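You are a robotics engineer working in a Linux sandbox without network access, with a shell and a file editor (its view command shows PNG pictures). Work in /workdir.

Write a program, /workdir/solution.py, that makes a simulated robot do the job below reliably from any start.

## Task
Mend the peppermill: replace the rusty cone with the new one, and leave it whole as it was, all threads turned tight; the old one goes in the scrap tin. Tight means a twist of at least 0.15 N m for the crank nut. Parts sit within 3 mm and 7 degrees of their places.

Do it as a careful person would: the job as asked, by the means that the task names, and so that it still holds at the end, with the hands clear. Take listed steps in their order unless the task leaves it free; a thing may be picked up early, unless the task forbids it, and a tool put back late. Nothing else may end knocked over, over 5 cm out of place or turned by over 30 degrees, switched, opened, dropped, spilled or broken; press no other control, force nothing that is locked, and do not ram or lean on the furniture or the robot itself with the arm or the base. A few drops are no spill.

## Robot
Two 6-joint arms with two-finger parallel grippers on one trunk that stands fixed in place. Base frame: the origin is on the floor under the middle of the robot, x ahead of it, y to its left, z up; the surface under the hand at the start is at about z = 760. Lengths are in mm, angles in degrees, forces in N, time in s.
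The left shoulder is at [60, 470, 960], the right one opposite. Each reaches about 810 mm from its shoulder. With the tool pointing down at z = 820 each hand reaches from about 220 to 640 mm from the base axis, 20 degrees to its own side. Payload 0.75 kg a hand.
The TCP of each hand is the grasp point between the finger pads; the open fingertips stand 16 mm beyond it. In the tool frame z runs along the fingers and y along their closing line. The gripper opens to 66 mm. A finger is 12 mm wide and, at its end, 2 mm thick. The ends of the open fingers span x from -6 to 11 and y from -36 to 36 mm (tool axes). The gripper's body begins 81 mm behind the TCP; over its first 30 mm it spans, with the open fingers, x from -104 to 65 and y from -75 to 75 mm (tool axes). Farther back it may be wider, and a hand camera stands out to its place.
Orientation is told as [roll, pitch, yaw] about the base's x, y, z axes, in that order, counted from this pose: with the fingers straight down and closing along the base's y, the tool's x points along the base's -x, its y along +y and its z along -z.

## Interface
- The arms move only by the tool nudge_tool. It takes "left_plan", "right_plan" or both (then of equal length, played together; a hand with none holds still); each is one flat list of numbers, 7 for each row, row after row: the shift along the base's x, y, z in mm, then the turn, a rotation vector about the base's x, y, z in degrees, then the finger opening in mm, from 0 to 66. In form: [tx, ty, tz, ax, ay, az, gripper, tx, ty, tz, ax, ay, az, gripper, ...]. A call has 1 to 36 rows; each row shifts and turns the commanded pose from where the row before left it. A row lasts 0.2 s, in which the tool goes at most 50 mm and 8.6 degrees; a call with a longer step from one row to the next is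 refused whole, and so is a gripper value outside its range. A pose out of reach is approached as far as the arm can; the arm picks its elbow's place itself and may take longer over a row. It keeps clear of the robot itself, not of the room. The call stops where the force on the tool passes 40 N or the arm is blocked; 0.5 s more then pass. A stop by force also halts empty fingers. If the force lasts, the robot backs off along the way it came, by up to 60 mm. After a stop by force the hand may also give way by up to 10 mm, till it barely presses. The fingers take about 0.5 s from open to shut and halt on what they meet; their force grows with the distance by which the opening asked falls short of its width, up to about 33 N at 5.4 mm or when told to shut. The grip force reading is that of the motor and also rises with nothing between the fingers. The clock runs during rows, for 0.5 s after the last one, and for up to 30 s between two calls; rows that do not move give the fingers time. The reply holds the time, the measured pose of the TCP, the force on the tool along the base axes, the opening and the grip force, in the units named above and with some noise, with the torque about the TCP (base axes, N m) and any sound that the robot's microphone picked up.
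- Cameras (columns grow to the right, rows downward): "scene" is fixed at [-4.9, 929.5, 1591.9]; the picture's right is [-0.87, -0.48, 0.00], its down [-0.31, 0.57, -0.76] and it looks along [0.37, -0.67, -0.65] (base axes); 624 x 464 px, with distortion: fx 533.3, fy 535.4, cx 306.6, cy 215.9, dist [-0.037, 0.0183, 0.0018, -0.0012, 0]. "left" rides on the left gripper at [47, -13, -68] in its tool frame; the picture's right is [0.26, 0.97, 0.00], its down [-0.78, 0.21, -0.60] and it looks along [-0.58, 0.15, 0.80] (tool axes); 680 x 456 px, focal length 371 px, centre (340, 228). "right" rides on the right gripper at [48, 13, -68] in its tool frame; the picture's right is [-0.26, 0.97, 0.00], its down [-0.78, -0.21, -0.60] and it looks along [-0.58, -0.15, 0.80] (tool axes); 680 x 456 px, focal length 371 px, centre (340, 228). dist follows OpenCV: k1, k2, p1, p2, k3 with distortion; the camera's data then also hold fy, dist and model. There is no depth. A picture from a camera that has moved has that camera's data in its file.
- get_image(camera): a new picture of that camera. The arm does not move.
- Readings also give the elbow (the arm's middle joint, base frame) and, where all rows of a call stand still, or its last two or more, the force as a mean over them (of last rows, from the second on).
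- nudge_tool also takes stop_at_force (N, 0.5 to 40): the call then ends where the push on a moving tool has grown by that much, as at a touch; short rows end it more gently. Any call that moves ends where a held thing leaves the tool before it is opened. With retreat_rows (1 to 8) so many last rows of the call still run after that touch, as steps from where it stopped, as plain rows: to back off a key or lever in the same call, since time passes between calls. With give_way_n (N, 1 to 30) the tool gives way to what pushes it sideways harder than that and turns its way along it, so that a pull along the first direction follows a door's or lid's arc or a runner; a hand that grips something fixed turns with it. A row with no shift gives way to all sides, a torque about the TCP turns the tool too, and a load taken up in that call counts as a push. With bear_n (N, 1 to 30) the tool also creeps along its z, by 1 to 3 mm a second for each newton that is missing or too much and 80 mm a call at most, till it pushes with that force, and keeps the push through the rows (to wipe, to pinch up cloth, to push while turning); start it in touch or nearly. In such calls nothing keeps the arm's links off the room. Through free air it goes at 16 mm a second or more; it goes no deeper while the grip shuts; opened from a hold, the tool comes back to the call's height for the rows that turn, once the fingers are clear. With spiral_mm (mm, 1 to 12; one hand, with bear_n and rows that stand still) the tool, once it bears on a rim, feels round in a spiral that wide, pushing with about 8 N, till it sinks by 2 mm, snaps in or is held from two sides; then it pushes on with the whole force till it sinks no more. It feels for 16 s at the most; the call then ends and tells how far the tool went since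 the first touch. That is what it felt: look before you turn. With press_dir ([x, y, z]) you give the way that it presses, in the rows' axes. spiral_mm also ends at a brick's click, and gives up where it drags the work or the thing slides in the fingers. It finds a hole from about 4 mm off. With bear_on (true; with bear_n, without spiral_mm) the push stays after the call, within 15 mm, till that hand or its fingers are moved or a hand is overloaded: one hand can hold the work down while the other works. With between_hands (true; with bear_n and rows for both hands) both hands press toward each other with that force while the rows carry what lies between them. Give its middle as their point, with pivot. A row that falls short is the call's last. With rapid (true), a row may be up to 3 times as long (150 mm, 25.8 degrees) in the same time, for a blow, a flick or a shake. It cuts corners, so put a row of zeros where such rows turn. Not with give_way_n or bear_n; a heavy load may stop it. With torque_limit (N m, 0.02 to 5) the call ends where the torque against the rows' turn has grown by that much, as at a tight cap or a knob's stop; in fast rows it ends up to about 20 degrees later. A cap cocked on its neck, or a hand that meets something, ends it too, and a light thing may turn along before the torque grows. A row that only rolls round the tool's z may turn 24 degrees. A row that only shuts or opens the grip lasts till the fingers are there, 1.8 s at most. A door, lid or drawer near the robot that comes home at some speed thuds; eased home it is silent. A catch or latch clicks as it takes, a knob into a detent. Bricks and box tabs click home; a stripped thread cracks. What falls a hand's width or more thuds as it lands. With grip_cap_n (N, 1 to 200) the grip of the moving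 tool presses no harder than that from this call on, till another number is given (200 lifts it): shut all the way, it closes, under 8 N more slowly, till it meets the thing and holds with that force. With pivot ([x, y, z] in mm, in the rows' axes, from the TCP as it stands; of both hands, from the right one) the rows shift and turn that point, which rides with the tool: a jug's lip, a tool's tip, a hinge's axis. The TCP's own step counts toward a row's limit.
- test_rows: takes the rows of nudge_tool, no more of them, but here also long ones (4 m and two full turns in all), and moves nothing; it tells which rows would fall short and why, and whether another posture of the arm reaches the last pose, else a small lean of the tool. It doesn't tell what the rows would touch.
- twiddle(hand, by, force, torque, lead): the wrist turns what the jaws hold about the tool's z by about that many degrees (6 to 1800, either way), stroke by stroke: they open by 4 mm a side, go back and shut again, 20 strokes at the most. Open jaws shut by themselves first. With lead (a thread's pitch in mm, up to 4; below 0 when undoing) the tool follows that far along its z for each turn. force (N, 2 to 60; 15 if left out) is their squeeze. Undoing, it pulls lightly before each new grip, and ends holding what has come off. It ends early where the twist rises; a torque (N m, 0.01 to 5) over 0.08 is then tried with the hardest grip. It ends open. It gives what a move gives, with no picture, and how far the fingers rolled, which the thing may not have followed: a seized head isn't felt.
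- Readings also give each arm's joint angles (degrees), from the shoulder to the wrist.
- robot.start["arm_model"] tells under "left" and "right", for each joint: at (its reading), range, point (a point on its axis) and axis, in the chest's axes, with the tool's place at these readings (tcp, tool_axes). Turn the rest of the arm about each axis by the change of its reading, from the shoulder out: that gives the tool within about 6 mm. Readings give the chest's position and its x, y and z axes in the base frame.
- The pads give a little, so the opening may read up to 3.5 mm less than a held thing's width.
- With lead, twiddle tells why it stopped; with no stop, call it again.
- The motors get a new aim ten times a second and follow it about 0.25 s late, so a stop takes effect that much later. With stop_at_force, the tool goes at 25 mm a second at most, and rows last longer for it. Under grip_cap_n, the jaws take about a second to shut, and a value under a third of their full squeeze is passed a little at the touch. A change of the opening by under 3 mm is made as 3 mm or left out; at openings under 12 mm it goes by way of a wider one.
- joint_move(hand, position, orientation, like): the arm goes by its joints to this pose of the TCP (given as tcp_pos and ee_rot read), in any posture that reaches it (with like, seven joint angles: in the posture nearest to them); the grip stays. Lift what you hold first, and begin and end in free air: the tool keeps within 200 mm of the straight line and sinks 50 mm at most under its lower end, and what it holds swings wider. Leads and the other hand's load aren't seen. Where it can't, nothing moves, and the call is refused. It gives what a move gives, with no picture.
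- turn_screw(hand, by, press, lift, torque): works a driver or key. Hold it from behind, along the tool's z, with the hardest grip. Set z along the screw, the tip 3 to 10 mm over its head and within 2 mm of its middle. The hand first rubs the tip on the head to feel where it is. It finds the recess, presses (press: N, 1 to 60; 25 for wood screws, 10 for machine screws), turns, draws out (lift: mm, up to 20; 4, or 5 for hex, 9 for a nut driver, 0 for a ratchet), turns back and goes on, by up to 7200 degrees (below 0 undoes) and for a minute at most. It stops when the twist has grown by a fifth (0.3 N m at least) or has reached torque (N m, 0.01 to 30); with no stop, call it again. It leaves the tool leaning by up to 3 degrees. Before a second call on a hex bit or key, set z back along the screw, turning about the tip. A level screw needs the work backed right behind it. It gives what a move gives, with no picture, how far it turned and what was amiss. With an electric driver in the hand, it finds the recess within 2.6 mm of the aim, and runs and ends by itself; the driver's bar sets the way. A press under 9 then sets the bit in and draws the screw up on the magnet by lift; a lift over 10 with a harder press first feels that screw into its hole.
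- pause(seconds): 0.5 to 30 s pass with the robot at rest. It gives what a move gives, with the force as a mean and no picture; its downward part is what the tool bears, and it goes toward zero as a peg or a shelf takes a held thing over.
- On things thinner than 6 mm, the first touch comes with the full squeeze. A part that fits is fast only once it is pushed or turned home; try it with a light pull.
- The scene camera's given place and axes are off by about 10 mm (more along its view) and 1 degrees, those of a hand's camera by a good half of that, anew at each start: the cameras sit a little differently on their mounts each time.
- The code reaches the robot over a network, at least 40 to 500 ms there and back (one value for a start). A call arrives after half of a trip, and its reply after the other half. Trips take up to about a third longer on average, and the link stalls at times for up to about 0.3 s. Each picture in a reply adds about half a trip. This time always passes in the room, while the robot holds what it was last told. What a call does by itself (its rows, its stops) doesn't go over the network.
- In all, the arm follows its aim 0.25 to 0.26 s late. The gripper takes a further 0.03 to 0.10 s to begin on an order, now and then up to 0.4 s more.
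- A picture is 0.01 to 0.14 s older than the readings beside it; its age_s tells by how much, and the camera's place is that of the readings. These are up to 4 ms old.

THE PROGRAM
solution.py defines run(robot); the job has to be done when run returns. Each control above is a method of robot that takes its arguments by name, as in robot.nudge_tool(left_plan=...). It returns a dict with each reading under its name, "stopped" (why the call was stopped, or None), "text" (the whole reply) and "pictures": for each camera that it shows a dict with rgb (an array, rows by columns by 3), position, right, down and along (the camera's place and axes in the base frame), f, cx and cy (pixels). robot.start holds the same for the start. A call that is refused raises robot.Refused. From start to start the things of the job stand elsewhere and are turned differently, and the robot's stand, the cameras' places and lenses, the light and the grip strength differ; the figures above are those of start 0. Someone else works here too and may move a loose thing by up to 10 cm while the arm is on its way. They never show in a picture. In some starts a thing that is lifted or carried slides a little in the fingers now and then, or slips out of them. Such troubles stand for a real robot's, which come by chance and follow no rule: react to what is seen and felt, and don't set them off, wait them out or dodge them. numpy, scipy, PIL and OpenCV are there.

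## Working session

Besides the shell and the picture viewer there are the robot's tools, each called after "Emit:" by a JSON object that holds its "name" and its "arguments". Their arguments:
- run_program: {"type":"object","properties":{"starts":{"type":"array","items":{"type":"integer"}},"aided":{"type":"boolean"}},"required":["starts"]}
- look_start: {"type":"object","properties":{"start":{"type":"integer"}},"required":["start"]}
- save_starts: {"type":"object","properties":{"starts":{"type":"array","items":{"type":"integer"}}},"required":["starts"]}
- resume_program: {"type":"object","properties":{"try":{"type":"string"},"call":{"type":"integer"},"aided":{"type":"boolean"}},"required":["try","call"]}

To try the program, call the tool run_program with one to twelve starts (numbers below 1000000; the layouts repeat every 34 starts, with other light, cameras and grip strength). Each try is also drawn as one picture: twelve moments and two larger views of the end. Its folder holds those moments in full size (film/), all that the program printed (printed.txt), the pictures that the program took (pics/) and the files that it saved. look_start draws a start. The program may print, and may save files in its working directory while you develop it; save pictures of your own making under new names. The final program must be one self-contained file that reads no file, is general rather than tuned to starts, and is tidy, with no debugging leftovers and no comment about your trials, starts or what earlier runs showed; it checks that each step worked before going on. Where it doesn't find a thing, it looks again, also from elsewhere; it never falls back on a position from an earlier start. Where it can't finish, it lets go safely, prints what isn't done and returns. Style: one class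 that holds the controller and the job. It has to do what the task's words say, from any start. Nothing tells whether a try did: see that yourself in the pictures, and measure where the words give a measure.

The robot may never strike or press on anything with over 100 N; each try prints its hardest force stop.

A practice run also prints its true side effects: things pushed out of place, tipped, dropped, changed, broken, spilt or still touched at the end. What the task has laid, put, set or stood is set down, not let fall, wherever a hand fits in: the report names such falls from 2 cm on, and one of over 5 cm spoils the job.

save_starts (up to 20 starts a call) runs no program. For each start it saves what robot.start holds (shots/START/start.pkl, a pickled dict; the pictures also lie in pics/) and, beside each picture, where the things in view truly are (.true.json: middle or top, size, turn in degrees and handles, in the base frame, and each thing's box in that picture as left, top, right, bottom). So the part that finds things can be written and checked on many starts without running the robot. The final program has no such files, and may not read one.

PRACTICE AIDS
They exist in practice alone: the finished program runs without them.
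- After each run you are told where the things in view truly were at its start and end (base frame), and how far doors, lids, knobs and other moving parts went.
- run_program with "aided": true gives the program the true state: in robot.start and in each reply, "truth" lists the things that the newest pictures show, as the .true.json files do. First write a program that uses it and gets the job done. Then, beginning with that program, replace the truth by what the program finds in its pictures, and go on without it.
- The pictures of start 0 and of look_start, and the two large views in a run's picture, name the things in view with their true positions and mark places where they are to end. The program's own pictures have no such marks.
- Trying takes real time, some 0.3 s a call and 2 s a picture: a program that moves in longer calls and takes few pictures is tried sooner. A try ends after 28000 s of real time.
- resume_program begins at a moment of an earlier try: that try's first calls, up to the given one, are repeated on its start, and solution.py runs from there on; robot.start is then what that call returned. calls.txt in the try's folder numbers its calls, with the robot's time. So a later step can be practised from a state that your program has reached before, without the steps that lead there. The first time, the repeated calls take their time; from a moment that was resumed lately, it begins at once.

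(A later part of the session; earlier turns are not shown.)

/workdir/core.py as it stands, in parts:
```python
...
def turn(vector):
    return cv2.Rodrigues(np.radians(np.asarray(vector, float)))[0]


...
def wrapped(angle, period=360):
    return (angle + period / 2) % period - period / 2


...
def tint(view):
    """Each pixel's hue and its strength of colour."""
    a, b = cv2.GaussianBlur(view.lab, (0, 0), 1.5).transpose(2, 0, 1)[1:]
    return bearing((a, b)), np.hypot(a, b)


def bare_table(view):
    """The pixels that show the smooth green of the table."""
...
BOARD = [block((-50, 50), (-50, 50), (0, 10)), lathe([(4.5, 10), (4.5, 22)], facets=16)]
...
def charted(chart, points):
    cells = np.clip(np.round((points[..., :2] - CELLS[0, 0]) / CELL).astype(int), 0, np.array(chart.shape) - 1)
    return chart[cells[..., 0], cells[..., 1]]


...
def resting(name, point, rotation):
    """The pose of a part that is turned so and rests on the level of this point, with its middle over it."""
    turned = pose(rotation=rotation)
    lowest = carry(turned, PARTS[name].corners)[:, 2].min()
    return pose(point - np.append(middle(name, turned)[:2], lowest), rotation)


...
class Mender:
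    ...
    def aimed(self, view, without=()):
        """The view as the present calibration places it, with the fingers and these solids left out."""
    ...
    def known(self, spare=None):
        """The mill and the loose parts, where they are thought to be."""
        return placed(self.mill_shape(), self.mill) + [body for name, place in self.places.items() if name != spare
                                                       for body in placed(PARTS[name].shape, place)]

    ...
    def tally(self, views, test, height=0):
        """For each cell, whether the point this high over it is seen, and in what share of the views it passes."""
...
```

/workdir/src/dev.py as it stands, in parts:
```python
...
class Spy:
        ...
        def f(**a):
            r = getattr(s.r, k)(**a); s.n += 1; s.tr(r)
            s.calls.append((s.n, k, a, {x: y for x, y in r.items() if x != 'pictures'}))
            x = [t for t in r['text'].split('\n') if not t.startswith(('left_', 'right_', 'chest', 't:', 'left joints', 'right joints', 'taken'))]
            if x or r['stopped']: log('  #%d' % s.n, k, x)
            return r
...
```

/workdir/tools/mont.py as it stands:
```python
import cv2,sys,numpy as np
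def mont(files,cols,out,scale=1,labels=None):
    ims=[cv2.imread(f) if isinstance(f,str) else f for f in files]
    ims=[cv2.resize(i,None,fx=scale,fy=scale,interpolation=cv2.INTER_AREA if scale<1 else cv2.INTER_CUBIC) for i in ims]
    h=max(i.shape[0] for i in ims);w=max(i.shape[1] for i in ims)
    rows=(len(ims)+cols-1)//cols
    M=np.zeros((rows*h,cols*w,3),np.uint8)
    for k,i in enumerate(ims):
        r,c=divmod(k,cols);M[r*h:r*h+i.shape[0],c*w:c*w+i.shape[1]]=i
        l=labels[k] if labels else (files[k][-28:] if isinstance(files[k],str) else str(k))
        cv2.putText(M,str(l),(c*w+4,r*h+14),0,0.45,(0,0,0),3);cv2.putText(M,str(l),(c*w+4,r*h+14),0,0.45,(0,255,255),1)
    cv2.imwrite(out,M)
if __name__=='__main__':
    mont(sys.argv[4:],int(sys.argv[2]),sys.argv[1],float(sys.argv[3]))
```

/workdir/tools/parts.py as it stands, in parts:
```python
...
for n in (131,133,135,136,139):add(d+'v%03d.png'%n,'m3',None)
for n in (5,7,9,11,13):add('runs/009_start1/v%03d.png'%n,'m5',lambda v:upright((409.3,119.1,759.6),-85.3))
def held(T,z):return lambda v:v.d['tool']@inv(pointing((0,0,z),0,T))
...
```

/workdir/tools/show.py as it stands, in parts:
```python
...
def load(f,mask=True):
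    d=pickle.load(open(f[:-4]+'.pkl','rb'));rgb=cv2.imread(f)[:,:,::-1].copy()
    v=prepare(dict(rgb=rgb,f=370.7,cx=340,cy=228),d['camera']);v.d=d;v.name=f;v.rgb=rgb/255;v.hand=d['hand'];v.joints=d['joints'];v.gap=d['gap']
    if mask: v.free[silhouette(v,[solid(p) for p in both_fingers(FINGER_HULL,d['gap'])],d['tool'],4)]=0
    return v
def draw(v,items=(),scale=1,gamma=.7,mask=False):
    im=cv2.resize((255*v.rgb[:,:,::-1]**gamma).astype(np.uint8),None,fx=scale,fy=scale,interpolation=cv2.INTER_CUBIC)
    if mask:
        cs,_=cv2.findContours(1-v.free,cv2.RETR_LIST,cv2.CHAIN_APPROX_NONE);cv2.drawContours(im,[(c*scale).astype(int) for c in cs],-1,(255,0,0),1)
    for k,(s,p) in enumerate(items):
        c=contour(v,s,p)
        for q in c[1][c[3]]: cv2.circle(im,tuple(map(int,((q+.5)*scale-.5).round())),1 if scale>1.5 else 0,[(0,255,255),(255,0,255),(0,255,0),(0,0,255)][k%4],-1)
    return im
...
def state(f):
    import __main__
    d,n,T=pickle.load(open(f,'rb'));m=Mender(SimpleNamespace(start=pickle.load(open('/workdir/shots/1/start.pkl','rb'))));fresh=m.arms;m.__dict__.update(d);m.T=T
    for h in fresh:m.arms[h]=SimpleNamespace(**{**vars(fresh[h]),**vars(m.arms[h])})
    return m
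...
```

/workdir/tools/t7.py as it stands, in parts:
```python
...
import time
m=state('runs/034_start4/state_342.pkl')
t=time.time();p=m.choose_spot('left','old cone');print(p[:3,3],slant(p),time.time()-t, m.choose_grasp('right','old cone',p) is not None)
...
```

Emit:
{"name": "run_program", "arguments": {"starts": [38,17,18,19,20,21,22,23], "aided": true}}

```text
start 38: the program ran to its end; ended at 939 s after 321 calls; force stops 0; side effects: none; picture: runs/035_start38/film.png
truly, at the start (base frame, mm): peppermill middle [454.0, 97.0, 851.0], turned -77.0 degrees; new cone middle [419.0, 223.0, 774.0], turned 125.0 degrees; brass hopper middle [460.0, 98.0, 868.0], turned -77.0 degrees; hopper lid middle [460.0, 98.0, 906.0], turned -77.0 degrees; mill crank middle [467.0, 66.0, 938.0], turned -77.0 degrees; crank nut middle [460.0, 98.0, 940.0], turned -77.0 degrees; scrap top [533.0, -218.0, 764.0], turned -87.0 degrees; tea towel middle [549.0, 859.0, 761.0], its own corners [[425.0, 1095.0, 761.0], [376.0, 675.0, 761.0], [667.0, 632.0, 767.0], [718.0, 1049.0, 761.0]], 100% lying open; scrap tin middle [533.0, -218.0, 772.0], turned -87.0 degrees
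truly, at the end (base frame, mm): peppermill middle [454.0, 97.0, 851.0], turned -77.0 degrees; hopper lid middle [460.0, 98.0, 906.0], turned -77.0 degrees; mill crank middle [467.0, 66.0, 938.0], turned -77.0 degrees; crank nut middle [460.0, 98.0, 940.0], turned -77.0 degrees; scrap top [533.0, -218.0, 764.0], turned -87.0 degrees; spares board middle [501.0, 281.0, 771.0], turned -76.0 degrees; scrap tin middle [533.0, -218.0, 772.0], turned -87.0 degrees
truly, parts that move: nutcracker lever turns from 0 (shut) to 100 (open) degrees: 100 at the start, 100 to 100 on the way, 100 at the end
Setback: the new cone was not found.
Setback: the new cone was not found.
Setback: the new cone was not found.
Setback: the new cone was not found.
Setback: the new cone was not found.
Setback: the new cone was not found.
Setback: the new cone was not found.
Setback: the new cone was not found.
Setback: the new cone was not found.
Setback: the new cone was not found.
Setback: the new cone was not found.
Setback: the new cone was not found.
Setback: the new cone was not found.
Setback: the new cone was not found.
Setback: the new cone was not found.
Not done: the old cone is not in the tin; the new cone is not in its place; the nut is not tightened.

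start 17: the program ran to its end; ended at 1248 s after 729 calls; force stops 0; side effects: none; picture: runs/035_start17/film.png
truly, at the start (base frame, mm): peppermill middle [378.0, 87.0, 851.0], turned -104.0 degrees; new cone middle [357.0, 366.0, 789.0], turned -165.0 degrees; brass hopper middle [384.0, 85.0, 868.0], turned -104.0 degrees; hopper lid middle [384.0, 85.0, 906.0], turned -104.0 degrees; mill crank middle [376.0, 53.0, 938.0], turned -104.0 degrees; crank nut middle [384.0, 85.0, 940.0], turned -104.0 degrees; scrap top [424.0, -175.0, 764.0], turned -79.0 degrees; scrap tin middle [424.0, -175.0, 772.0], turned -79.0 degrees; spares board middle [399.0, 379.0, 771.0], turned -79.0 degrees
truly, at the end (base frame, mm): peppermill middle [381.0, 91.0, 851.0], turned -107.0 degrees; brass hopper middle [387.0, 88.0, 868.0], turned -107.0 degrees; hopper lid middle [387.0, 88.0, 906.0], turned -108.0 degrees; mill crank middle [374.0, 58.0, 938.0], turned -112.0 degrees; crank nut middle [386.0, 89.0, 940.0], turned 24.0 degrees; rusty cone middle [428.0, -175.0, 783.0], turned -159.0 degrees; scrap top [424.0, -175.0, 764.0], turned -79.0 degrees; spares board middle [399.0, 379.0, 771.0], turned -79.0 degrees; scrap tin middle [424.0, -175.0, 772.0], turned -79.0 degrees
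truly, parts that move: nutcracker lever turns from 0 (shut) to 100 (open) degrees: 100 at the start, 100 to 100 on the way, 100 at the end; coffee mill crank turns from 0 (shut) to 360 (open) degrees: 0 at the start, 0 to 0 on the way, 0 at the end
The peppermill is mended.

start 18: the program ran to its end; ended at 1453 s after 782 calls; force stops 0; side effects: none; picture: runs/035_start18/film.png
truly, at the start (base frame, mm): peppermill middle [464.0, 107.0, 851.0], turned -64.0 degrees; new cone middle [520.0, 345.0, 789.0], turned 4.0 degrees; brass hopper middle [469.0, 110.0, 868.0], turned -64.0 degrees; hopper lid middle [469.0, 110.0, 906.0], turned -64.0 degrees; mill crank middle [484.0, 80.0, 938.0], turned -64.0 degrees; crank nut middle [469.0, 110.0, 940.0], turned -64.0 degrees; scrap top [525.0, -166.0, 764.0], turned -62.0 degrees; scrap tin middle [525.0, -166.0, 772.0], turned -62.0 degrees
truly, at the end (base frame, mm): peppermill middle [465.0, 113.0, 851.0], turned -69.0 degrees; brass hopper middle [471.0, 116.0, 868.0], turned -65.0 degrees; hopper lid middle [471.0, 116.0, 906.0], turned -95.0 degrees; mill crank middle [481.0, 84.0, 938.0], turned -72.0 degrees; crank nut middle [470.0, 116.0, 940.0], turned 99.0 degrees; rusty cone middle [528.0, -166.0, 783.0], turned -35.0 degrees; scrap top [525.0, -166.0, 764.0], turned -62.0 degrees; spares board middle [522.0, 310.0, 771.0], turned -111.0 degrees; scrap tin middle [525.0, -166.0, 772.0], turned -62.0 degrees
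Setback: stopped in row 4 (left hand): the held thing left the tool; the commanded pose is now the measured one.
Setback: stopped in row 5 (left hand): the held thing left the tool; the commanded pose is now the measured one.
The peppermill is mended.

start 19: the program ran to its end; ended at 1479 s after 787 calls; force stops 0; side effects: none; picture: runs/035_start19/film.png
truly, at the start (base frame, mm): peppermill middle [399.0, 107.0, 851.0], turned -86.0 degrees; new cone middle [447.0, 270.0, 784.0], turned -116.0 degrees; brass hopper middle [405.0, 107.0, 868.0], turned -86.0 degrees; hopper lid middle [405.0, 107.0, 906.0], turned -86.0 degrees; mill crank middle [407.0, 74.0, 938.0], turned -86.0 degrees; crank nut middle [405.0, 107.0, 940.0], turned -86.0 degrees; scrap top [415.0, -207.0, 764.0], turned -93.0 degrees; scrap tin middle [415.0, -207.0, 772.0], turned -93.0 degrees; spares board middle [453.0, 333.0, 771.0], turned -94.0 degrees
truly, at the end (base frame, mm): peppermill middle [401.0, 110.0, 851.0], turned -88.0 degrees; brass hopper middle [407.0, 111.0, 868.0], turned -87.0 degrees; hopper lid middle [407.0, 110.0, 906.0], turned -89.0 degrees; mill crank middle [405.0, 77.0, 938.0], turned -92.0 degrees; crank nut middle [407.0, 110.0, 940.0], turned 130.0 degrees; rusty cone middle [417.0, -204.0, 783.0], turned -123.0 degrees; scrap top [415.0, -207.0, 764.0], turned -93.0 degrees; spares board middle [453.0, 334.0, 771.0], turned -94.0 degrees; scrap tin middle [415.0, -207.0, 772.0], turned -93.0 degrees
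truly, parts that move: nutcracker lever turns from 0 (shut) to 100 (open) degrees: 100 at the start, 100 to 100 on the way, 100 at the end
The peppermill is mended.

start 20: the program ran to its end; ended at 1298 s after 788 calls; force stops 0; side effects: none; picture: runs/035_start20/film.png
truly, at the start (base frame, mm): peppermill middle [457.0, 103.0, 851.0], turned -96.0 degrees; new cone middle [505.0, 305.0, 789.0], turned 21.0 degrees; brass hopper middle [463.0, 102.0, 868.0], turned -96.0 degrees; hopper lid middle [463.0, 102.0, 906.0], turned -96.0 degrees; mill crank middle [459.0, 69.0, 938.0], turned -96.0 degrees; crank nut middle [463.0, 102.0, 940.0], turned -96.0 degrees; scrap top [483.0, -207.0, 764.0], turned -94.0 degrees; scrap tin middle [483.0, -207.0, 772.0], turned -94.0 degrees; spares board middle [456.0, 304.0, 771.0], turned -92.0 degrees
truly, at the end (base frame, mm): peppermill middle [456.0, 112.0, 851.0], turned -100.0 degrees; brass hopper middle [463.0, 111.0, 868.0], turned -55.0 degrees; hopper lid middle [463.0, 111.0, 906.0], turned -99.0 degrees; mill crank middle [454.0, 78.0, 938.0], turned -104.0 degrees; crank nut middle [462.0, 111.0, 940.0], turned 72.0 degrees; rusty cone middle [485.0, -206.0, 783.0], turned -127.0 degrees; scrap top [483.0, -207.0, 764.0], turned -94.0 degrees; spares board middle [456.0, 304.0, 771.0], turned -92.0 degrees; scrap tin middle [483.0, -207.0, 772.0], turned -94.0 degrees
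truly, parts that move: nutcracker lever turns from 0 (shut) to 100 (open) degrees: 100 at the start, 100 to 100 on the way, 100 at the end
The peppermill is mended.

start 21: the program ran to its end; ended at 1459 s after 738 calls; force stops 0; side effects: none; picture: runs/035_start21/film.png
truly, at the start (base frame, mm): peppermill middle [374.0, 103.0, 851.0], turned -100.0 degrees; new cone middle [426.0, 274.0, 789.0], turned -4.0 degrees; brass hopper middle [380.0, 102.0, 868.0], turned -100.0 degrees; hopper lid middle [380.0, 102.0, 906.0], turned -100.0 degrees; mill crank middle [374.0, 69.0, 938.0], turned -100.0 degrees; crank nut middle [380.0, 102.0, 940.0], turned -100.0 degrees; scrap top [417.0, -150.0, 764.0], turned -78.0 degrees; scrap tin middle [417.0, -150.0, 772.0], turned -78.0 degrees; spares board middle [444.0, 322.0, 771.0], turned -72.0 degrees
truly, at the end (base frame, mm): peppermill middle [375.0, 108.0, 851.0], turned -109.0 degrees; brass hopper middle [381.0, 106.0, 868.0], turned -113.0 degrees; hopper lid middle [381.0, 106.0, 906.0], turned -107.0 degrees; mill crank middle [368.0, 76.0, 938.0], turned -112.0 degrees; crank nut middle [381.0, 106.0, 940.0], turned 75.0 degrees; rusty cone middle [419.0, -152.0, 783.0], turned -130.0 degrees; scrap top [417.0, -150.0, 764.0], turned -78.0 degrees; spares board middle [444.0, 322.0, 771.0], turned -72.0 degrees; scrap tin middle [417.0, -150.0, 772.0], turned -78.0 degrees
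truly, parts that move: nutcracker lever turns from 0 (shut) to 100 (open) degrees: 100 at the start, 100 to 100 on the way, 100 at the end
The peppermill is mended.

start 22: the program ran to its end; ended at 1242 s after 623 calls; force stops 0; side effects: none; picture: runs/035_start22/film.png
truly, at the start (base frame, mm): peppermill middle [365.0, 98.0, 851.0], turned -110.0 degrees; new cone middle [356.0, 372.0, 784.0], turned -57.0 degrees; brass hopper middle [371.0, 96.0, 868.0], turned -110.0 degrees; hopper lid middle [371.0, 96.0, 906.0], turned -110.0 degrees; mill crank middle [359.0, 65.0, 938.0], turned -110.0 degrees; crank nut middle [371.0, 96.0, 940.0], turned -110.0 degrees; scrap top [430.0, -157.0, 764.0], turned -93.0 degrees; spares board middle [417.0, 353.0, 771.0], turned -98.0 degrees; scrap tin middle [430.0, -157.0, 772.0], turned -93.0 degrees; peppermill leaflet middle [665.0, 195.0, 893.0], turned -90.0 degrees
truly, at the end (base frame, mm): peppermill middle [363.0, 101.0, 851.0], turned -110.0 degrees; brass hopper middle [368.0, 100.0, 868.0], turned -109.0 degrees; hopper lid middle [368.0, 99.0, 906.0], turned -110.0 degrees; mill crank middle [357.0, 66.0, 934.0], turned -110.0 degrees; crank nut middle [477.0, 129.0, 770.0], turned 127.0 degrees; spares board middle [417.0, 353.0, 771.0], turned -98.0 degrees; scrap tin middle [430.0, -157.0, 772.0], turned -93.0 degrees; peppermill leaflet middle [665.0, 195.0, 893.0], turned -90.0 degrees
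truly, parts that move: coffee mill crank turns from 0 (shut) to 360 (open) degrees: 0 at the start, 0 to 0 on the way, 0 at the end; nutcracker lever turns from 0 (shut) to 100 (open) degrees: 100 at the start, 100 to 100 on the way, 100 at the end
Setback: the nut is not where it was.
Setback: the hand cannot get at the nut.
Setback: the hand cannot get at the nut.
Setback: the hand cannot get at the nut.
Setback: the hand cannot get at the nut.
Setback: the hand cannot get at the nut.
Setback: the hand cannot get at the nut.
Setback: the hand cannot get at the nut.
Setback: the hand cannot get at the nut.
Setback: the hand cannot get at the nut.
Setback: the hand cannot get at the nut.
Setback: the hand cannot get at the nut.
Setback: the hand cannot get at the nut.
Setback: the hand cannot get at the nut.
Setback: the hand cannot get at the nut.
Not done: the nut is not in its place; the nut is not tightened.

start 23: the program ran to its end; ended at 1207 s after 725 calls; force stops 0; side effects: none; picture: runs/035_start23/film.png
truly, at the start (base frame, mm): peppermill middle [441.0, 116.0, 851.0], turned -101.0 degrees; new cone middle [474.0, 272.0, 789.0], turned 54.0 degrees; brass hopper middle [447.0, 115.0, 868.0], turned -101.0 degrees; hopper lid middle [447.0, 115.0, 906.0], turned -101.0 degrees; mill crank middle [441.0, 82.0, 938.0], turned -101.0 degrees; crank nut middle [447.0, 115.0, 940.0], turned -101.0 degrees; scrap top [452.0, -211.0, 764.0], turned -59.0 degrees; spares board middle [447.0, 321.0, 771.0], turned -101.0 degrees; scrap tin middle [452.0, -211.0, 772.0], turned -59.0 degrees; peppermill leaflet middle [709.0, 101.0, 893.0], turned -92.0 degrees
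truly, at the end (base frame, mm): peppermill middle [440.0, 122.0, 851.0], turned -106.0 degrees; brass hopper middle [446.0, 121.0, 868.0], turned -107.0 degrees; hopper lid middle [446.0, 121.0, 906.0], turned -107.0 degrees; mill crank middle [434.0, 89.0, 938.0], turned -112.0 degrees; crank nut middle [446.0, 121.0, 940.0], turned 72.0 degrees; rusty cone middle [457.0, -209.0, 783.0], turned -149.0 degrees; scrap top [452.0, -211.0, 764.0], turned -59.0 degrees; spares board middle [447.0, 321.0, 771.0], turned -101.0 degrees; scrap tin middle [452.0, -211.0, 772.0], turned -59.0 degrees
truly, parts that move: nutcracker lever turns from 0 (shut) to 100 (open) degrees: 100 at the start, 100 to 100 on the way, 100 at the end
The peppermill is mended.
```

```bash
cd /workdir; head -24 runs/035_start38/log.txt | cut -c1-120; echo; sed -n '/TROUBLE the nut is not/,$p' runs/035_start22/log.txt | head -14 | cut -c1-120; grep -B4 -A8 "left the tool" runs/035_start18/log.txt | cut -c1-140 | grep -v "== saved" | head -40
```

```text
== saved 38 {'old cone': 0.0, 'hopper': 0.0, 'lid': 0.0, 'crank': 0.0, 'nut': 0.0} 15:33:21
#48 examine new cone 0.00 [575.9 315.2 779.5] yaw -74 tilt 121
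#56 TROUBLE the new cone was not found
== saved 56  15:34:27
#60 mill  0.54 [-0.3  0.5  0.7  0.  -0.   0. ]
== saved 60 {'old cone': 0.0, 'hopper': 0.0, 'lid': 0.0, 'crank': 0.0, 'nut': 0.0} 15:34:37
#69 examine new cone 0.09 [640.3 517.7 788.4] yaw 64 tilt 107
#81 examine new cone 0.08 [636.9 514.7 796.6] yaw 60 tilt 112
#81 TROUBLE the new cone was not found
== saved 81  15:35:43
#85 mill  0.55 [ 0.  -0.1  0.2  0.  -0.   0. ]
== saved 85 {'old cone': 0.0, 'hopper': 0.0, 'lid': 0.0, 'crank': 0.0, 'nut': 0.0} 15:35:51
#94 TROUBLE the new cone was not found
== saved 94  15:36:16
#98 mill  0.52 [ 0.2  0.2  0.  -0.  -0.1 -0.1]
== saved 98 {'old cone': 0.0, 'hopper': 0.0, 'lid': 0.0, 'crank': 0.0, 'nut': 0.0} 15:36:27
#111 TROUBLE the new cone was not found
== saved 111  15:37:05
#115 mill  0.55 [ 0.5  0.   0.1 -0.  -0.1  0. ]
== saved 115 {'old cone': 0.0, 'hopper': 0.0, 'lid': 0.0, 'crank': 0.0, 'nut': 0.0} 15:37:16
#132 examine new cone 0.06 [657.1 479.  788.2] yaw -153 tilt 116
#132 TROUBLE the new cone was not found
== saved 132  15:38:06
#136 mill  0.55 [-0.  -0.5 -0.2 -0.1 -0.1  0. ]

#486 TROUBLE the nut is not where it was
== saved 486  15:48:30
#490 mill  0.47 [ 0.7  0.  -0.3  0.1 -0.2  0.2]
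== saved 490 {'new cone': 0.0, 'hopper': 0.0, 'lid': 0.0, 'crank': 0.0} 15:48:36
#495 examine nut 0.02 [435.4 214.  776.8] yaw -61 tilt 90
#503 examine nut 0.60 [482.4 129.3 757.9] yaw -1 tilt 3
#503 TROUBLE the hand cannot get at the nut
== saved 503  15:49:01
#507 mill  0.47 [ 0.3  0.6  0.   0.  -0.2 -0.1]
== saved 507 {'new cone': 0.0, 'hopper': 0.0, 'lid': 0.0, 'crank': 0.0} 15:49:06
#512 examine nut 0.62 [482.4 129.9 757.9] yaw -1 tilt 1
#512 TROUBLE the hand cannot get at the nut
== saved 512  15:49:14
#516 mill  0.47 [ 0.6  0.1  0.   0.1 -0.2  0.1]
#353 examine new cone 0.39 [525.9 354.2 773.6] yaw -7 tilt 1
#356 hover new cone 0.40 [525.3 354.4 774.6] yaw -7 tilt 0
#364 closed new cone 0.00 err [ 0.5 -0.  -0.3 -0.4  0.2  0.2] F [-1.1, -0.9, -0.7] gap 17.0
#366 grip new cone 0.45 [-0.1 -0.7 -0.4 -0.1 -0.7  1.3]
  #367 nudge_tool ['stopped in row 4 (left hand): the held thing left the tool; the commanded pose is now the measured one']
#368 TROUBLE stopped in row 4 (left hand): the held thing left the tool; the commanded pose is now the measured one
#374 mill  0.50 [-0.8  1.  -0.   0.1  0.3 -0.2]
#379 examine new cone 0.37 [520.1 366.8 773.3] yaw -6 tilt 2
#382 hover new cone 0.43 [518.6 366.5 774.3] yaw -7 tilt 0
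#392 closed new cone 0.00 err [ 0.7 -0.1 -0.5 -0.  -0.1  0. ] F [-5.9, 1.7, 0.1] gap 17.0
#394 grip new cone 0.48 [-0.2 -0.4  0.4  0.5 -0.5  1.8]
#396 grip new cone 0.46 [ 0.1  0.  -0.2 -0.  -0.   0.3]
--
#448 examine lid 0.59 [436.8 404.1 762.8] yaw -30 tilt 0
#451 hover lid 0.66 [436.8 403.2 762.7] yaw -30 tilt 0
#459 closed lid 0.00 err [ 0.2 -0.2  0.3  0.1  0.1  0. ] F [4.0, -1.3, -0.1] gap 18.6
  #460 nudge_tool ['stopped in row 5 (left hand): the held thing left the tool; the commanded pose is now the measured one']
#461 TROUBLE stopped in row 5 (left hand): the held thing left the tool; the commanded pose is now the measured one
#467 mill  0.51 [-0.6  0.3 -0.1  0.   0.2 -0.2]
#472 examine lid 0.58 [433.7 402.7 763.2] yaw 0 tilt 0
#475 hover lid 0.65 [434.2 402.6 762.6] yaw 1 tilt 0
#480 closed lid 0.00 err [-1.2  0.1 -0.2 -0.1  0.2 -0.2] F [-2.6, 0.6, 0.3] gap 18.6
#482 grip lid 0.60 [-1.3 -0.2 -0.3 -0.2  0.4  0.6]
#484 grip lid 0.62 [-0.1  0.1  0.1  0.1  0.   0.1]
```

```bash
cd /workdir && cat > tools/t5.py <<'E'
from show import *
R='runs/035_start38/'
m=state(R+'state_38.pkl')
print(m.board, m.mill[:3,3], m.tin)
fs=sorted(glob.glob(R+'v0[4-6]*.png'))[:6]
mont([draw(load(f),[(BOARD,m.board)] if m.board is not None else []) for f in fs],3,'v/a.png'); print(fs)
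E
python3 tools/t5.py
```

```text
[[  0.97  -0.23   0.   497.85]
 [  0.23   0.97   0.   269.82]
 [  0.     0.     1.   756.08]
 [  0.     0.     0.     1.  ]] [452.67  87.97 756.08] [[  -0.02   -1.      0.    523.63]
 [   1.     -0.02    0.   -231.64]
 [   0.      0.      1.    756.08]
 [   0.      0.      0.      1.  ]]
['runs/035_start38/v042.png', 'runs/035_start38/v044.png', 'runs/035_start38/v046.png', 'runs/035_start38/v048.png', 'runs/035_start38/v050.png', 'runs/035_start38/v052.png']
```

View /workdir/v/a.png

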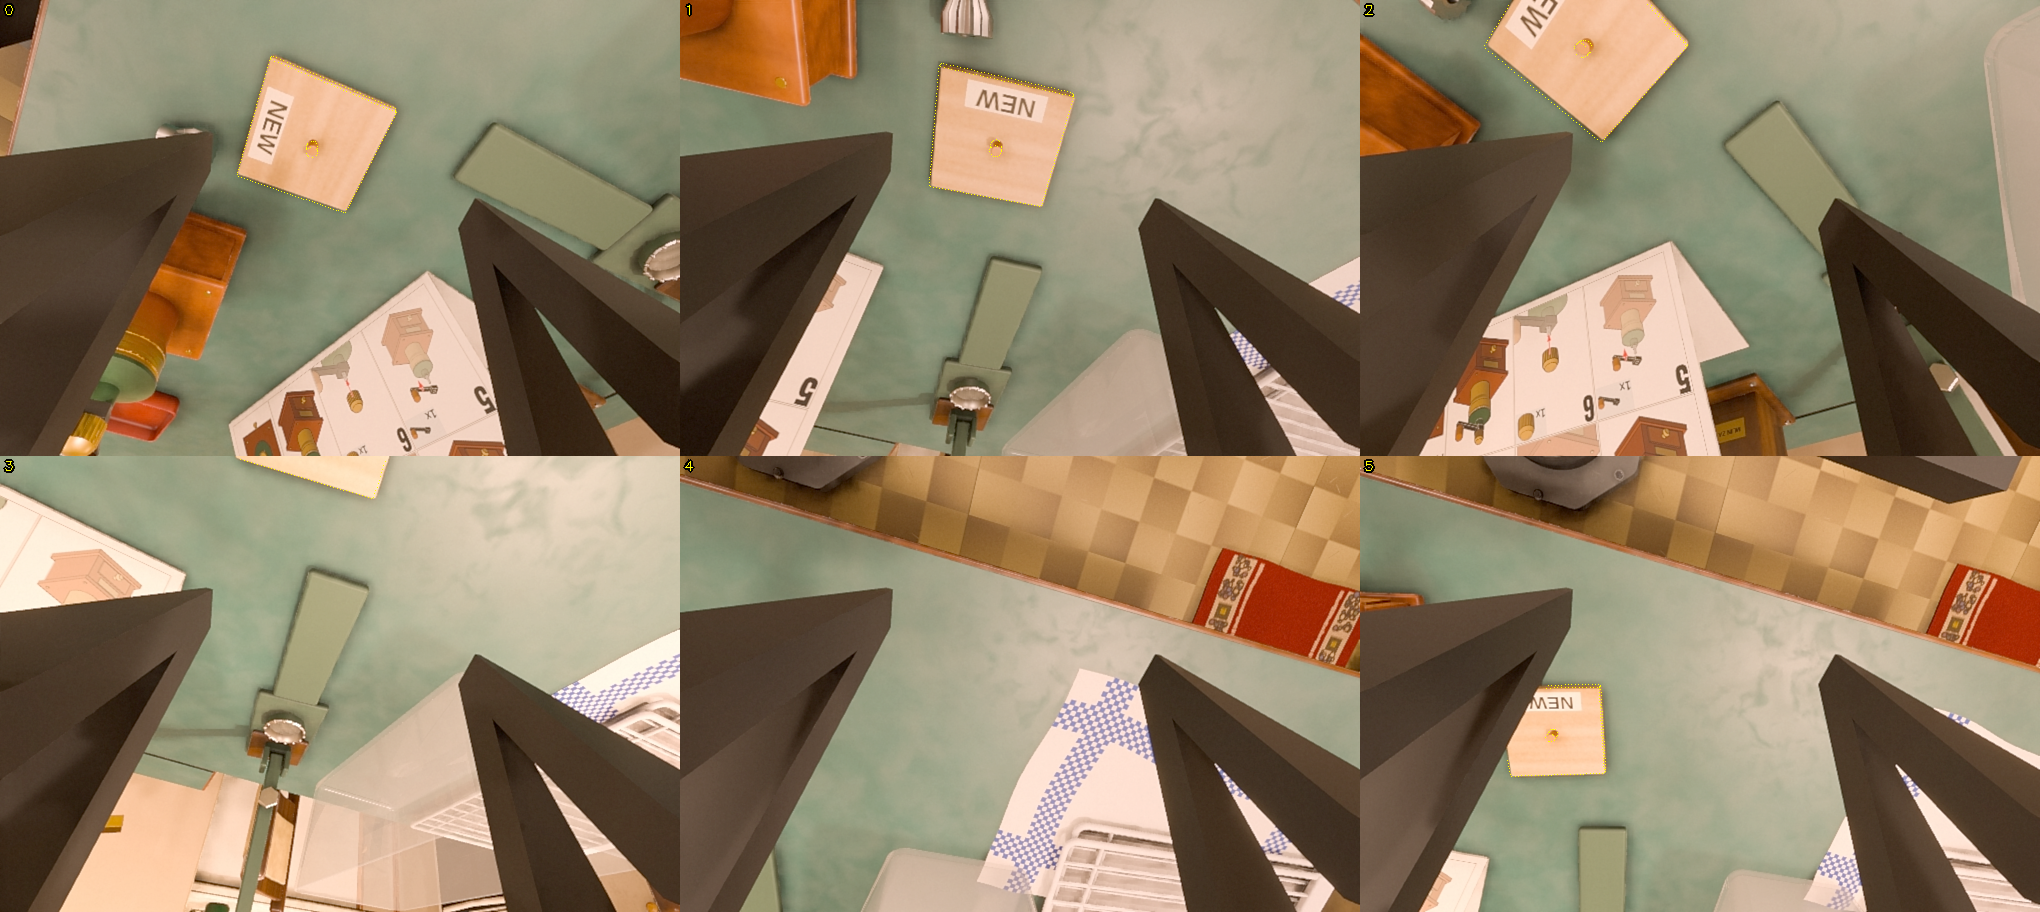

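```bash
cd /workdir && cat > tools/t5.py <<'E'
from show import *
import core,time
R='runs/035_start38/'
m=state(R+'state_38.pkl')
true=resting('new cone',np.array([416,212,m.table]),turn([0,0,125])@turn([105,0,0]))
print('surface',charted(m.surface,true[:3,3]),'room',charted(m.room,true[:3,3]))
vs=[load(R+'v%03d.png'%k) for k in (50,52,54,56)]
vs=[m.aimed(v,m.known()) for v in vs]
seen,bare=m.tally(vs,bare_table,8)
odd=ndimage.binary_opening(seen&(bare<0.5),iterations=2)
ch=np.dstack([seen*120+odd*135,m.surface*160,(bare<.5)*seen*200]).astype(np.uint8)[::-1,::-1]
ch=cv2.resize(ch,None,fx=2.1,fy=2.1,interpolation=0);pad=np.zeros((456,680,3),np.uint8);pad[:ch.shape[0],:ch.shape[1]]=ch
mont([draw(v,[(BOARD,m.board)],mask=True) for v in vs[1:]]+[pad],2,'v/a.png')
E
python3 tools/t5.py
```

```text
surface False room 0.0
```

View /workdir/v/a.png

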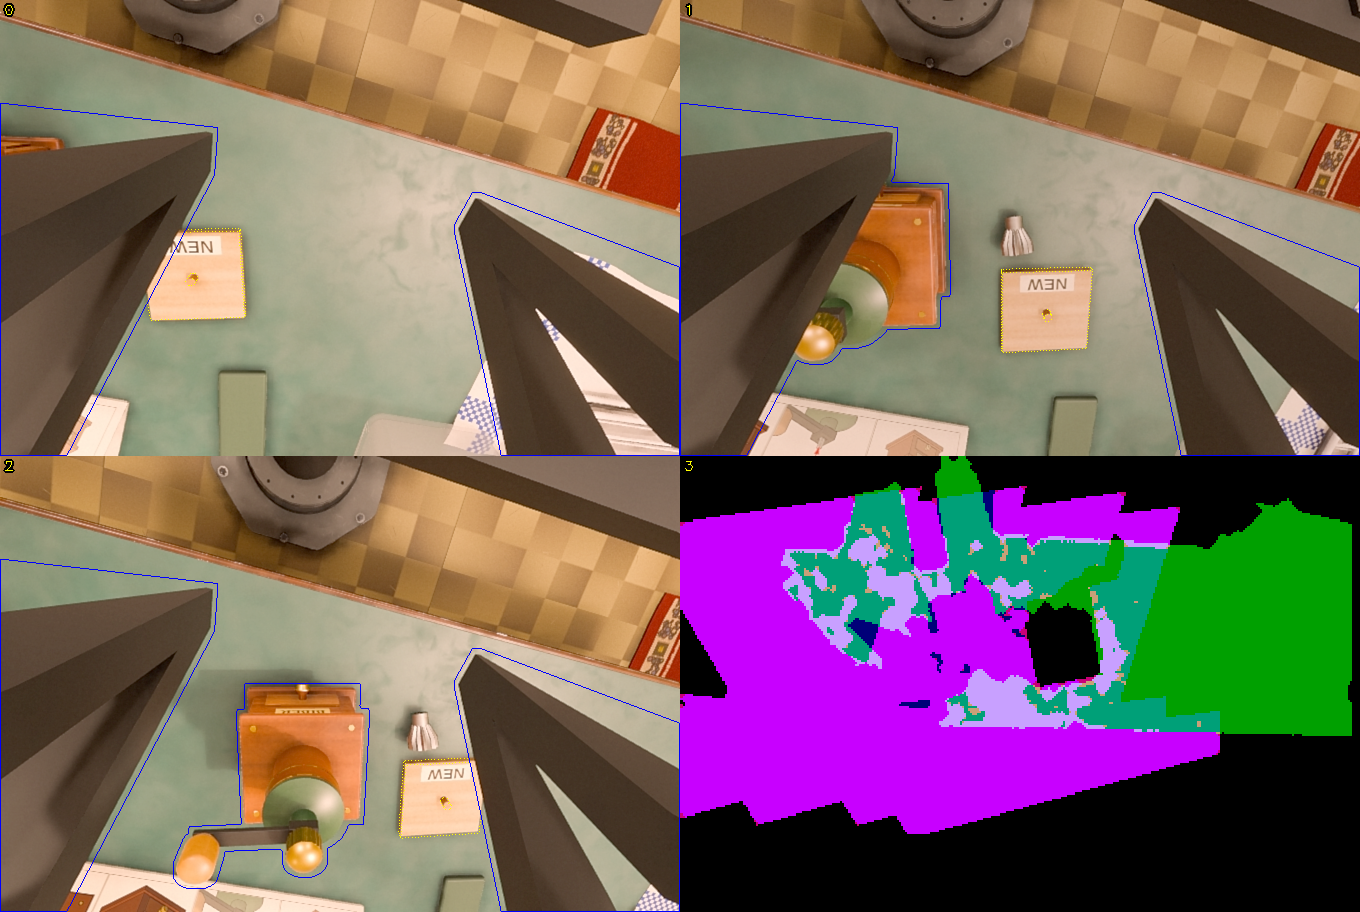

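```bash
cd /workdir && cat tools/ch.py | head -30; cat tools/mont.py; cat > tools/bt.py <<'E'
from show import *
import core
def bare2(view):
    hue, chroma = tint(view)
    smooth = norm(np.dstack(view.slopes), axis=2) < 2.5
    green = smooth & (np.abs(wrapped(hue - 165)) < 50) & (chroma > 3)
    return green
runs=sorted(glob.glob('runs/03[245]_start*'))
ims=[]
for R in runs:
    v=load(R+'/v007.png'); a,b=cv2.GaussianBlur(v.lab,(0,0),1.5).transpose(2,0,1)[1:]
    g=bare_table(v)&(v.free>0); f=(v.free==0)&(v.lab[...,0]<45); f=ndimage.binary_erosion(f,iterations=12)
    print(R[5:],'table',np.median(v.lab[g],0).round(0),np.percentile(a[g],[5,95]).round(0),'finger',np.median(v.lab[f],0).round(1),'share',round(g.mean(),2))
    im=(v.rgb[:,:,::-1]*255).astype(np.uint8).copy(); cs,_=cv2.findContours(g.astype(np.uint8),cv2.RETR_LIST,cv2.CHAIN_APPROX_NONE);cv2.drawContours(im,cs,-1,(0,0,255),1)
    ims.append(cv2.resize(im,None,fx=.55,fy=.55,interpolation=cv2.INTER_AREA))
mont(ims,5,'v/a.png')
E
python3 tools/bt.py
```

```text
from show import *
ims=[]
for run in sys.argv[1:]:
    run='runs/'+run
    ns=sorted(int(f.split('_')[-1][:-4]) for f in glob.glob(run+'/state_*.pkl'))
    m=state(run+'/state_%d.pkl'%ns[0]); T=pickle.load(open(run+'/state_%d.pkl'%ns[min(8,len(ns)-1)],'rb'))[2]
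    im=np.dstack([np.clip(m.room*3,0,255),np.clip(m.room*3,0,255)+0*m.room,m.walls*.9]).astype(np.uint8); im[~m.surface&(m.walls==0)]=(70,0,0)
    im=cv2.resize(im,None,fx=2,fy=2,interpolation=0)
    for t in T.values():
        if 'size' in t and 'yaw' in t and 'centre' in t:
            R=turn([0,0,t['yaw']])[:2,:2];z=np.array(t['size'][:2])/2
            cv2.polylines(im,[np.array([((R@(z*k)+t['centre'][:2]-CELLS[0,0])/2)[::-1] for k in((1,1),(1,-1),(-1,-1),(-1,1))]).astype(int)],True,(255,0,255))
    ims.append(im[::-1,::-1].copy())
mont(ims,2,'v/a.png',1,sys.argv[1:])
import cv2,sys,numpy as np
def mont(files,cols,out,scale=1,labels=None):
    ims=[cv2.imread(f) if isinstance(f,str) else f for f in files]
    ims=[cv2.resize(i,None,fx=scale,fy=scale,interpolation=cv2.INTER_AREA if scale<1 else cv2.INTER_CUBIC) for i in ims]
    h=max(i.shape[0] for i in ims);w=max(i.shape[1] for i in ims)
    rows=(len(ims)+cols-1)//cols
    M=np.zeros((rows*h,cols*w,3),np.uint8)
    for k,i in enumerate(ims):
        r,c=divmod(k,cols);M[r*h:r*h+i.shape[0],c*w:c*w+i.shape[1]]=i
        l=labels[k] if labels else (files[k][-28:] if isinstance(files[k],str) else str(k))
        cv2.putText(M,str(l),(c*w+4,r*h+14),0,0.45,(0,0,0),3);cv2.putText(M,str(l),(c*w+4,r*h+14),0,0.45,(0,255,255),1)
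    cv2.imwrite(out,M)
if __name__=='__main__':
    mont(sys.argv[4:],int(sys.argv[2]),sys.argv[1],float(sys.argv[3]))
032_start0 table [ 62. -10.   6.] [-14.  -5.] finger [18.9  1.1  7.5] share 0.43
032_start10 table [ 64. -10.   6.] [-14.  -5.] finger [18.6  0.8  6.7] share 0.45
032_start2 table [ 65. -12.   3.] [-15.  -7.] finger [21.  -0.4  5.8] share 0.34
032_start4 table [ 68. -11.   5.] [-14.  -5.] finger [22.2  1.2  7. ] share 0.33
032_start8 table [ 60. -11.   5.] [-14.  -5.] finger [15.9  1.   6.6] share 0.33
032_start9 table [ 55. -13.   7.] [-16.  -9.] finger [16.9 -0.6  6.9] share 0.44
034_start12 table [ 60. -10.   8.] [-13.  -4.] finger [19.6  1.5  8.8] share 0.4
034_start13 table [ 61. -10.   7.] [-13.  -5.] finger [20.1  2.   8.5] share 0.41
034_start15 table [ 59. -10.  11.] [-13.  -6.] finger [19.2  2.3  9.1] share 0.43
034_start16 table [ 66. -10.   7.] [-15.  -6.] finger [22.1  1.3  8.4] share 0.41
034_start4 table [ 68. -11.   5.] [-14.  -5.] finger [22.2  1.2  7. ] share 0.33
034_start9 table [ 55. -13.   7.] [-16.  -9.] finger [17.  -0.6  6.9] share 0.43
035_start17 table [ 54. -10.   8.] [-13.  -5.] finger [14.8  1.7  7.5] share 0.47
035_start18 table [63. -9.  7.] [-13.  -4.] finger [19.3  2.2  8. ] share 0.22
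035_start19 table [ 73. -14.   0.] [-18.  -8.] finger [25.8 -1.   3.4] share 0.41
035_start20 table [ 69. -11.   7.] [-15.  -5.] finger [22.2  1.7  7.6] share 0.43
035_start21 table [ 63. -11.   8.] [-14.  -6.] finger [20.4  1.3  7.9] share 0.39
035_start22 table [ 59. -10.   1.] [-14.  -6.] finger [19.8  0.3  3.8] share 0.45
035_start23 table [ 59. -10.   5.] [-14.  -5.] finger [17.   1.3  5.5] share 0.42
035_start38 table [61. -8. 15.] [-11.  -7.] finger [21.6  5.7 12.3] share 0.1
```

View /workdir/v/a.png

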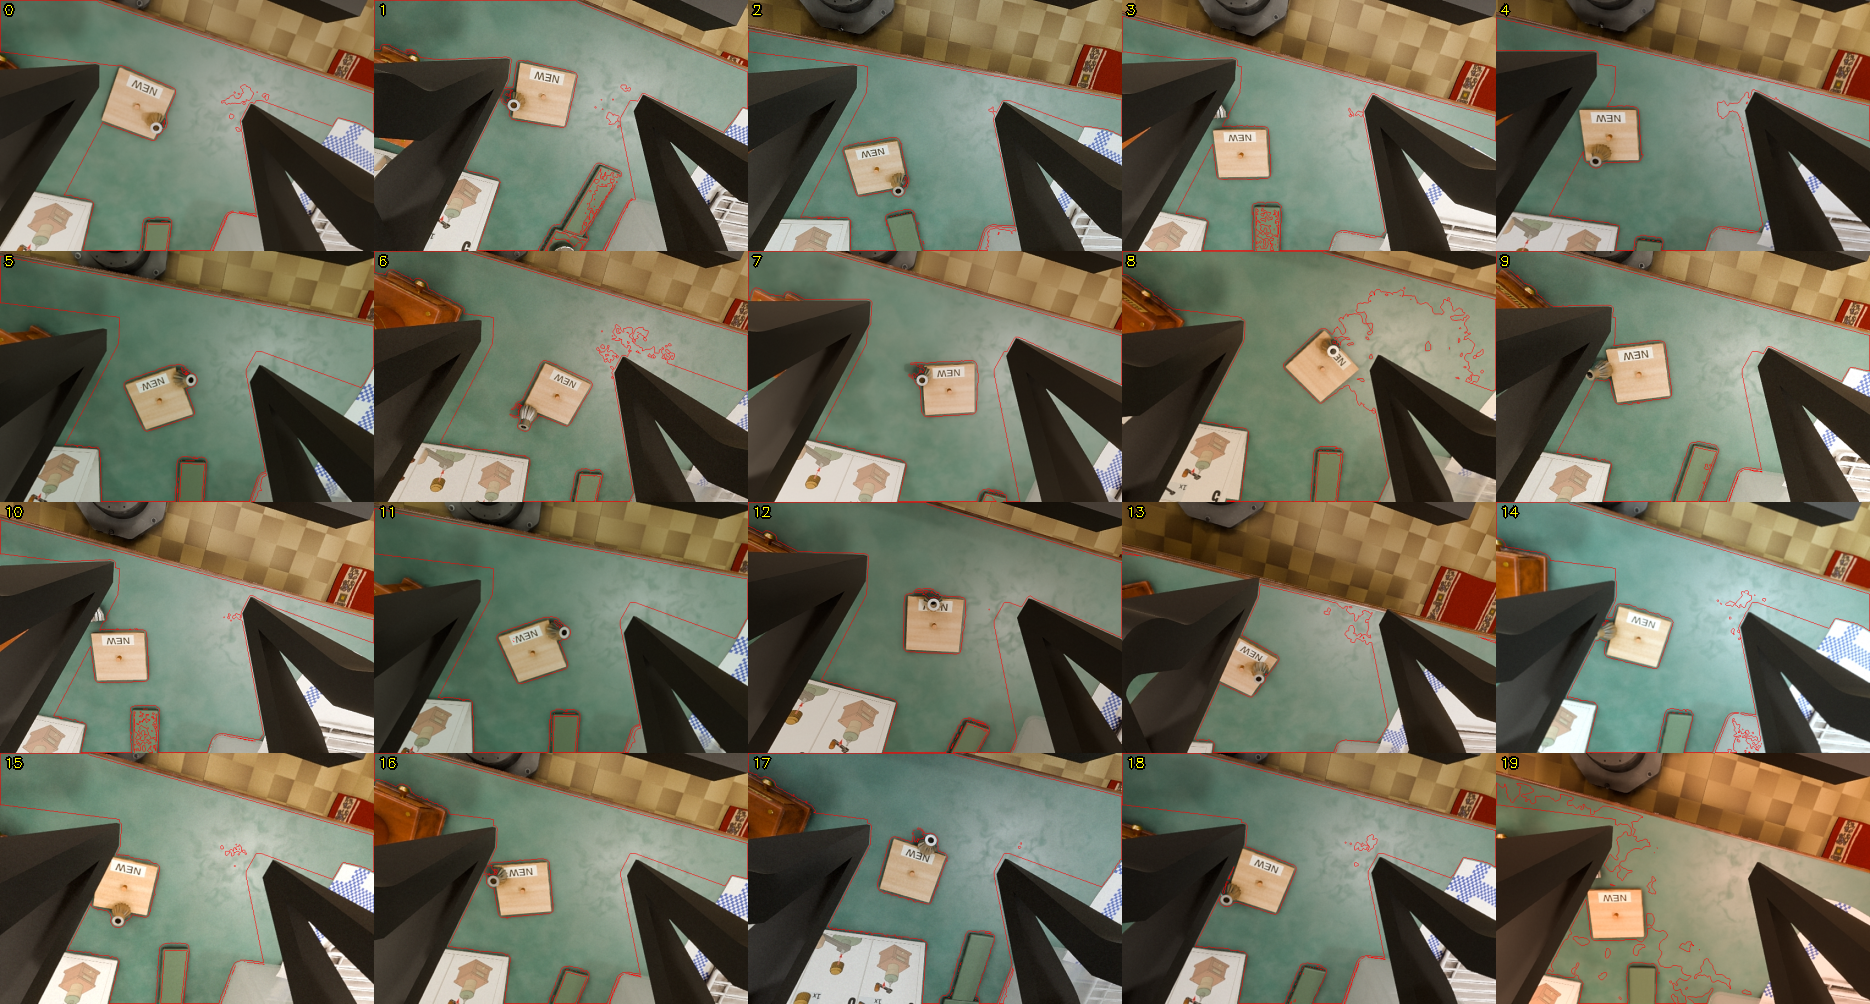

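```bash
cd /workdir && cat > tools/bt.py <<'E'
from show import *
import core
runs=[r for r in sorted(glob.glob('runs/03[245]_start*')) if r not in('runs/034_start4','runs/034_start9')]
for R in runs:
  out=[]
  for k in (5,7,9,11,24,26):
    v=load(R+'/v%03d.png'%k); rgb=v.rgb.astype(np.float32); L=rgb.sum(2); lo,hi=np.percentile(L,[8,24]); f=rgb[(L>lo)&(L<hi)].mean(0); f/=f.mean()
    g=np.float32([1.1,1.02,0.88])/f
    lab=cv2.cvtColor(np.clip(rgb*g,0,1)**.8,cv2.COLOR_RGB2Lab)
    t=(norm(np.dstack(v.slopes),axis=2)<2.5)&(v.free>0)&(v.lab[...,1]<-4)
    out.append('%s %s>%s'%((f[[0,2]]*100).astype(int),np.median(v.lab[t],0)[1:].round().astype(int),np.median(lab[t],0)[1:].round().astype(int)))
  print(R[14:],' | '.join(out[k] for k in (0,1,3,5)).replace('[','').replace(']',''))
E
python3 tools/bt.py
```

```text
0 129  71 -11   7>-14  -6 | 120  76 -11   7>-10  -3 | 122  73 -11   7>-10  -5 | 119  78 -11   4>-12  -4
10 116  80 -10   5>-9 -2 | 117  79 -10   6>-9 -2 | 122  74 -11   6>-10  -6 | 120  77 -11   7>-11  -1
2 119  79 -12   3>-12  -4 | 120  77 -12   3>-12  -5 | 117  77 -13   4>-10  -6 | 121  76 -12   7>-12  -3
4 118  80 -11   5>-12  -1 | 119  79 -11   5>-11  -3 | 122  74 -12   6>-11  -6 | 116  81 -13   5>-13   0
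8 120  77 -11   5>-12  -3 | 121  76 -11   5>-10  -5 | 124  72 -11   6>-10  -6 | 124  73 -13  10>-14  -2
9 120  75 -13   7>-12  -3 | 117  76 -13   7>-10  -3 | 118  74 -14   8>-10  -4 | 118  76 -15   7>-12  -3
12 127  72 -11   9>-13  -4 | 125  71 -10   8>-10  -5 | 128  69 -11   9>-10  -5 | 124  71 -13  11>-11  -4
13 124  74 -9  7>-10  -3 | 124  73 -10   7>-10  -5 | 125  72 -11   8>-11  -4 | 124  74 -11   8>-12  -3
15 126  72 -10  12>-11  -2 | 129  68 -10  11>-11  -4 | 129  68 -10  11>-10  -3 | 123  75 -12   7>-13  -3
16 120  77 -11   7>-11  -3 | 122  74 -10   7>-10  -4 | 122  74 -12   8>-11  -4 | 126  73 -11   9>-13  -4
17 123  74 -10   8>-11  -2 | 126  71 -10   8>-9 -5 | 128  69 -9  8>-9 -6 | 126  73 -11   9>-12  -2
18 131  68 -10   7>-10 -10 | 132  66 -9  7> -9 -12 | 134  65 -11   9>-11 -12 | 124  73 -13   8>-13  -4
19 117  84 -13   0>-17  -2 | 111  87 -14   0>-14  -1 | 108  87 -15   1>-13  -1 | 114  84 -12   4>-13   1
20 129  73 -11   7>-16  -4 | 124  76 -11   7>-14  -2 | 123  75 -12   8>-12  -3 | 125  73 -10   8>-12  -2
21 122  76 -11   8>-12  -2 | 123  73 -11   8>-11  -4 | 123  73 -12   8>-11  -4 | 127  71 -13   9>-13  -4
22 112  87 -11   2>-12   1 | 114  84 -10   1>-11  -1 | 111  86 -11   2>-10   1 | 120  79 -12   6>-14   0
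23 119  80 -10   5>-12   0 | 118  80 -10   5>-11   0 | 122  75 -10   5>-11  -4 | 125  73 -11   7>-11  -2
38 144  58 -8 14>-12  -8 | 140  62 -7 15>-12  -6 | 145  57 -8 15>-11 -10 | 125  71 -12  10>-12  -4
```

```bash
cd /workdir && cat > tools/bt.py <<'E'
from show import *
import core
def bare2(view):
    smooth = ndimage.binary_opening((norm(np.dstack(view.slopes), axis=2) < 2) & (view.free > 0), iterations=3)
    pieces, count = ndimage.label(smooth)
    green = ndimage.mean(view.lab[..., 1] < -4, pieces, np.arange(count + 1)) > 0.3
    return smooth & green[pieces]
runs=[r for r in sorted(glob.glob('runs/03[245]_start*')) if r not in('runs/034_start4','runs/034_start9')]
ims=[]
for i,R in enumerate(runs+runs[-1:]*2):
    v=load(R+'/v%03d.png'%([5,7,9,7][i%4] if i<len(runs) else [5,26][i%2]))
    g=bare2(v)
    im=(v.rgb[:,:,::-1]*255).astype(np.uint8).copy(); im[g]=im[g]*.6+np.array([100,0,100])
    ims.append(cv2.resize(im,None,fx=.5,fy=.5,interpolation=cv2.INTER_AREA))
mont(ims,5,'v/a.png')
E
python3 tools/bt.py
```

```text
(no output)
```

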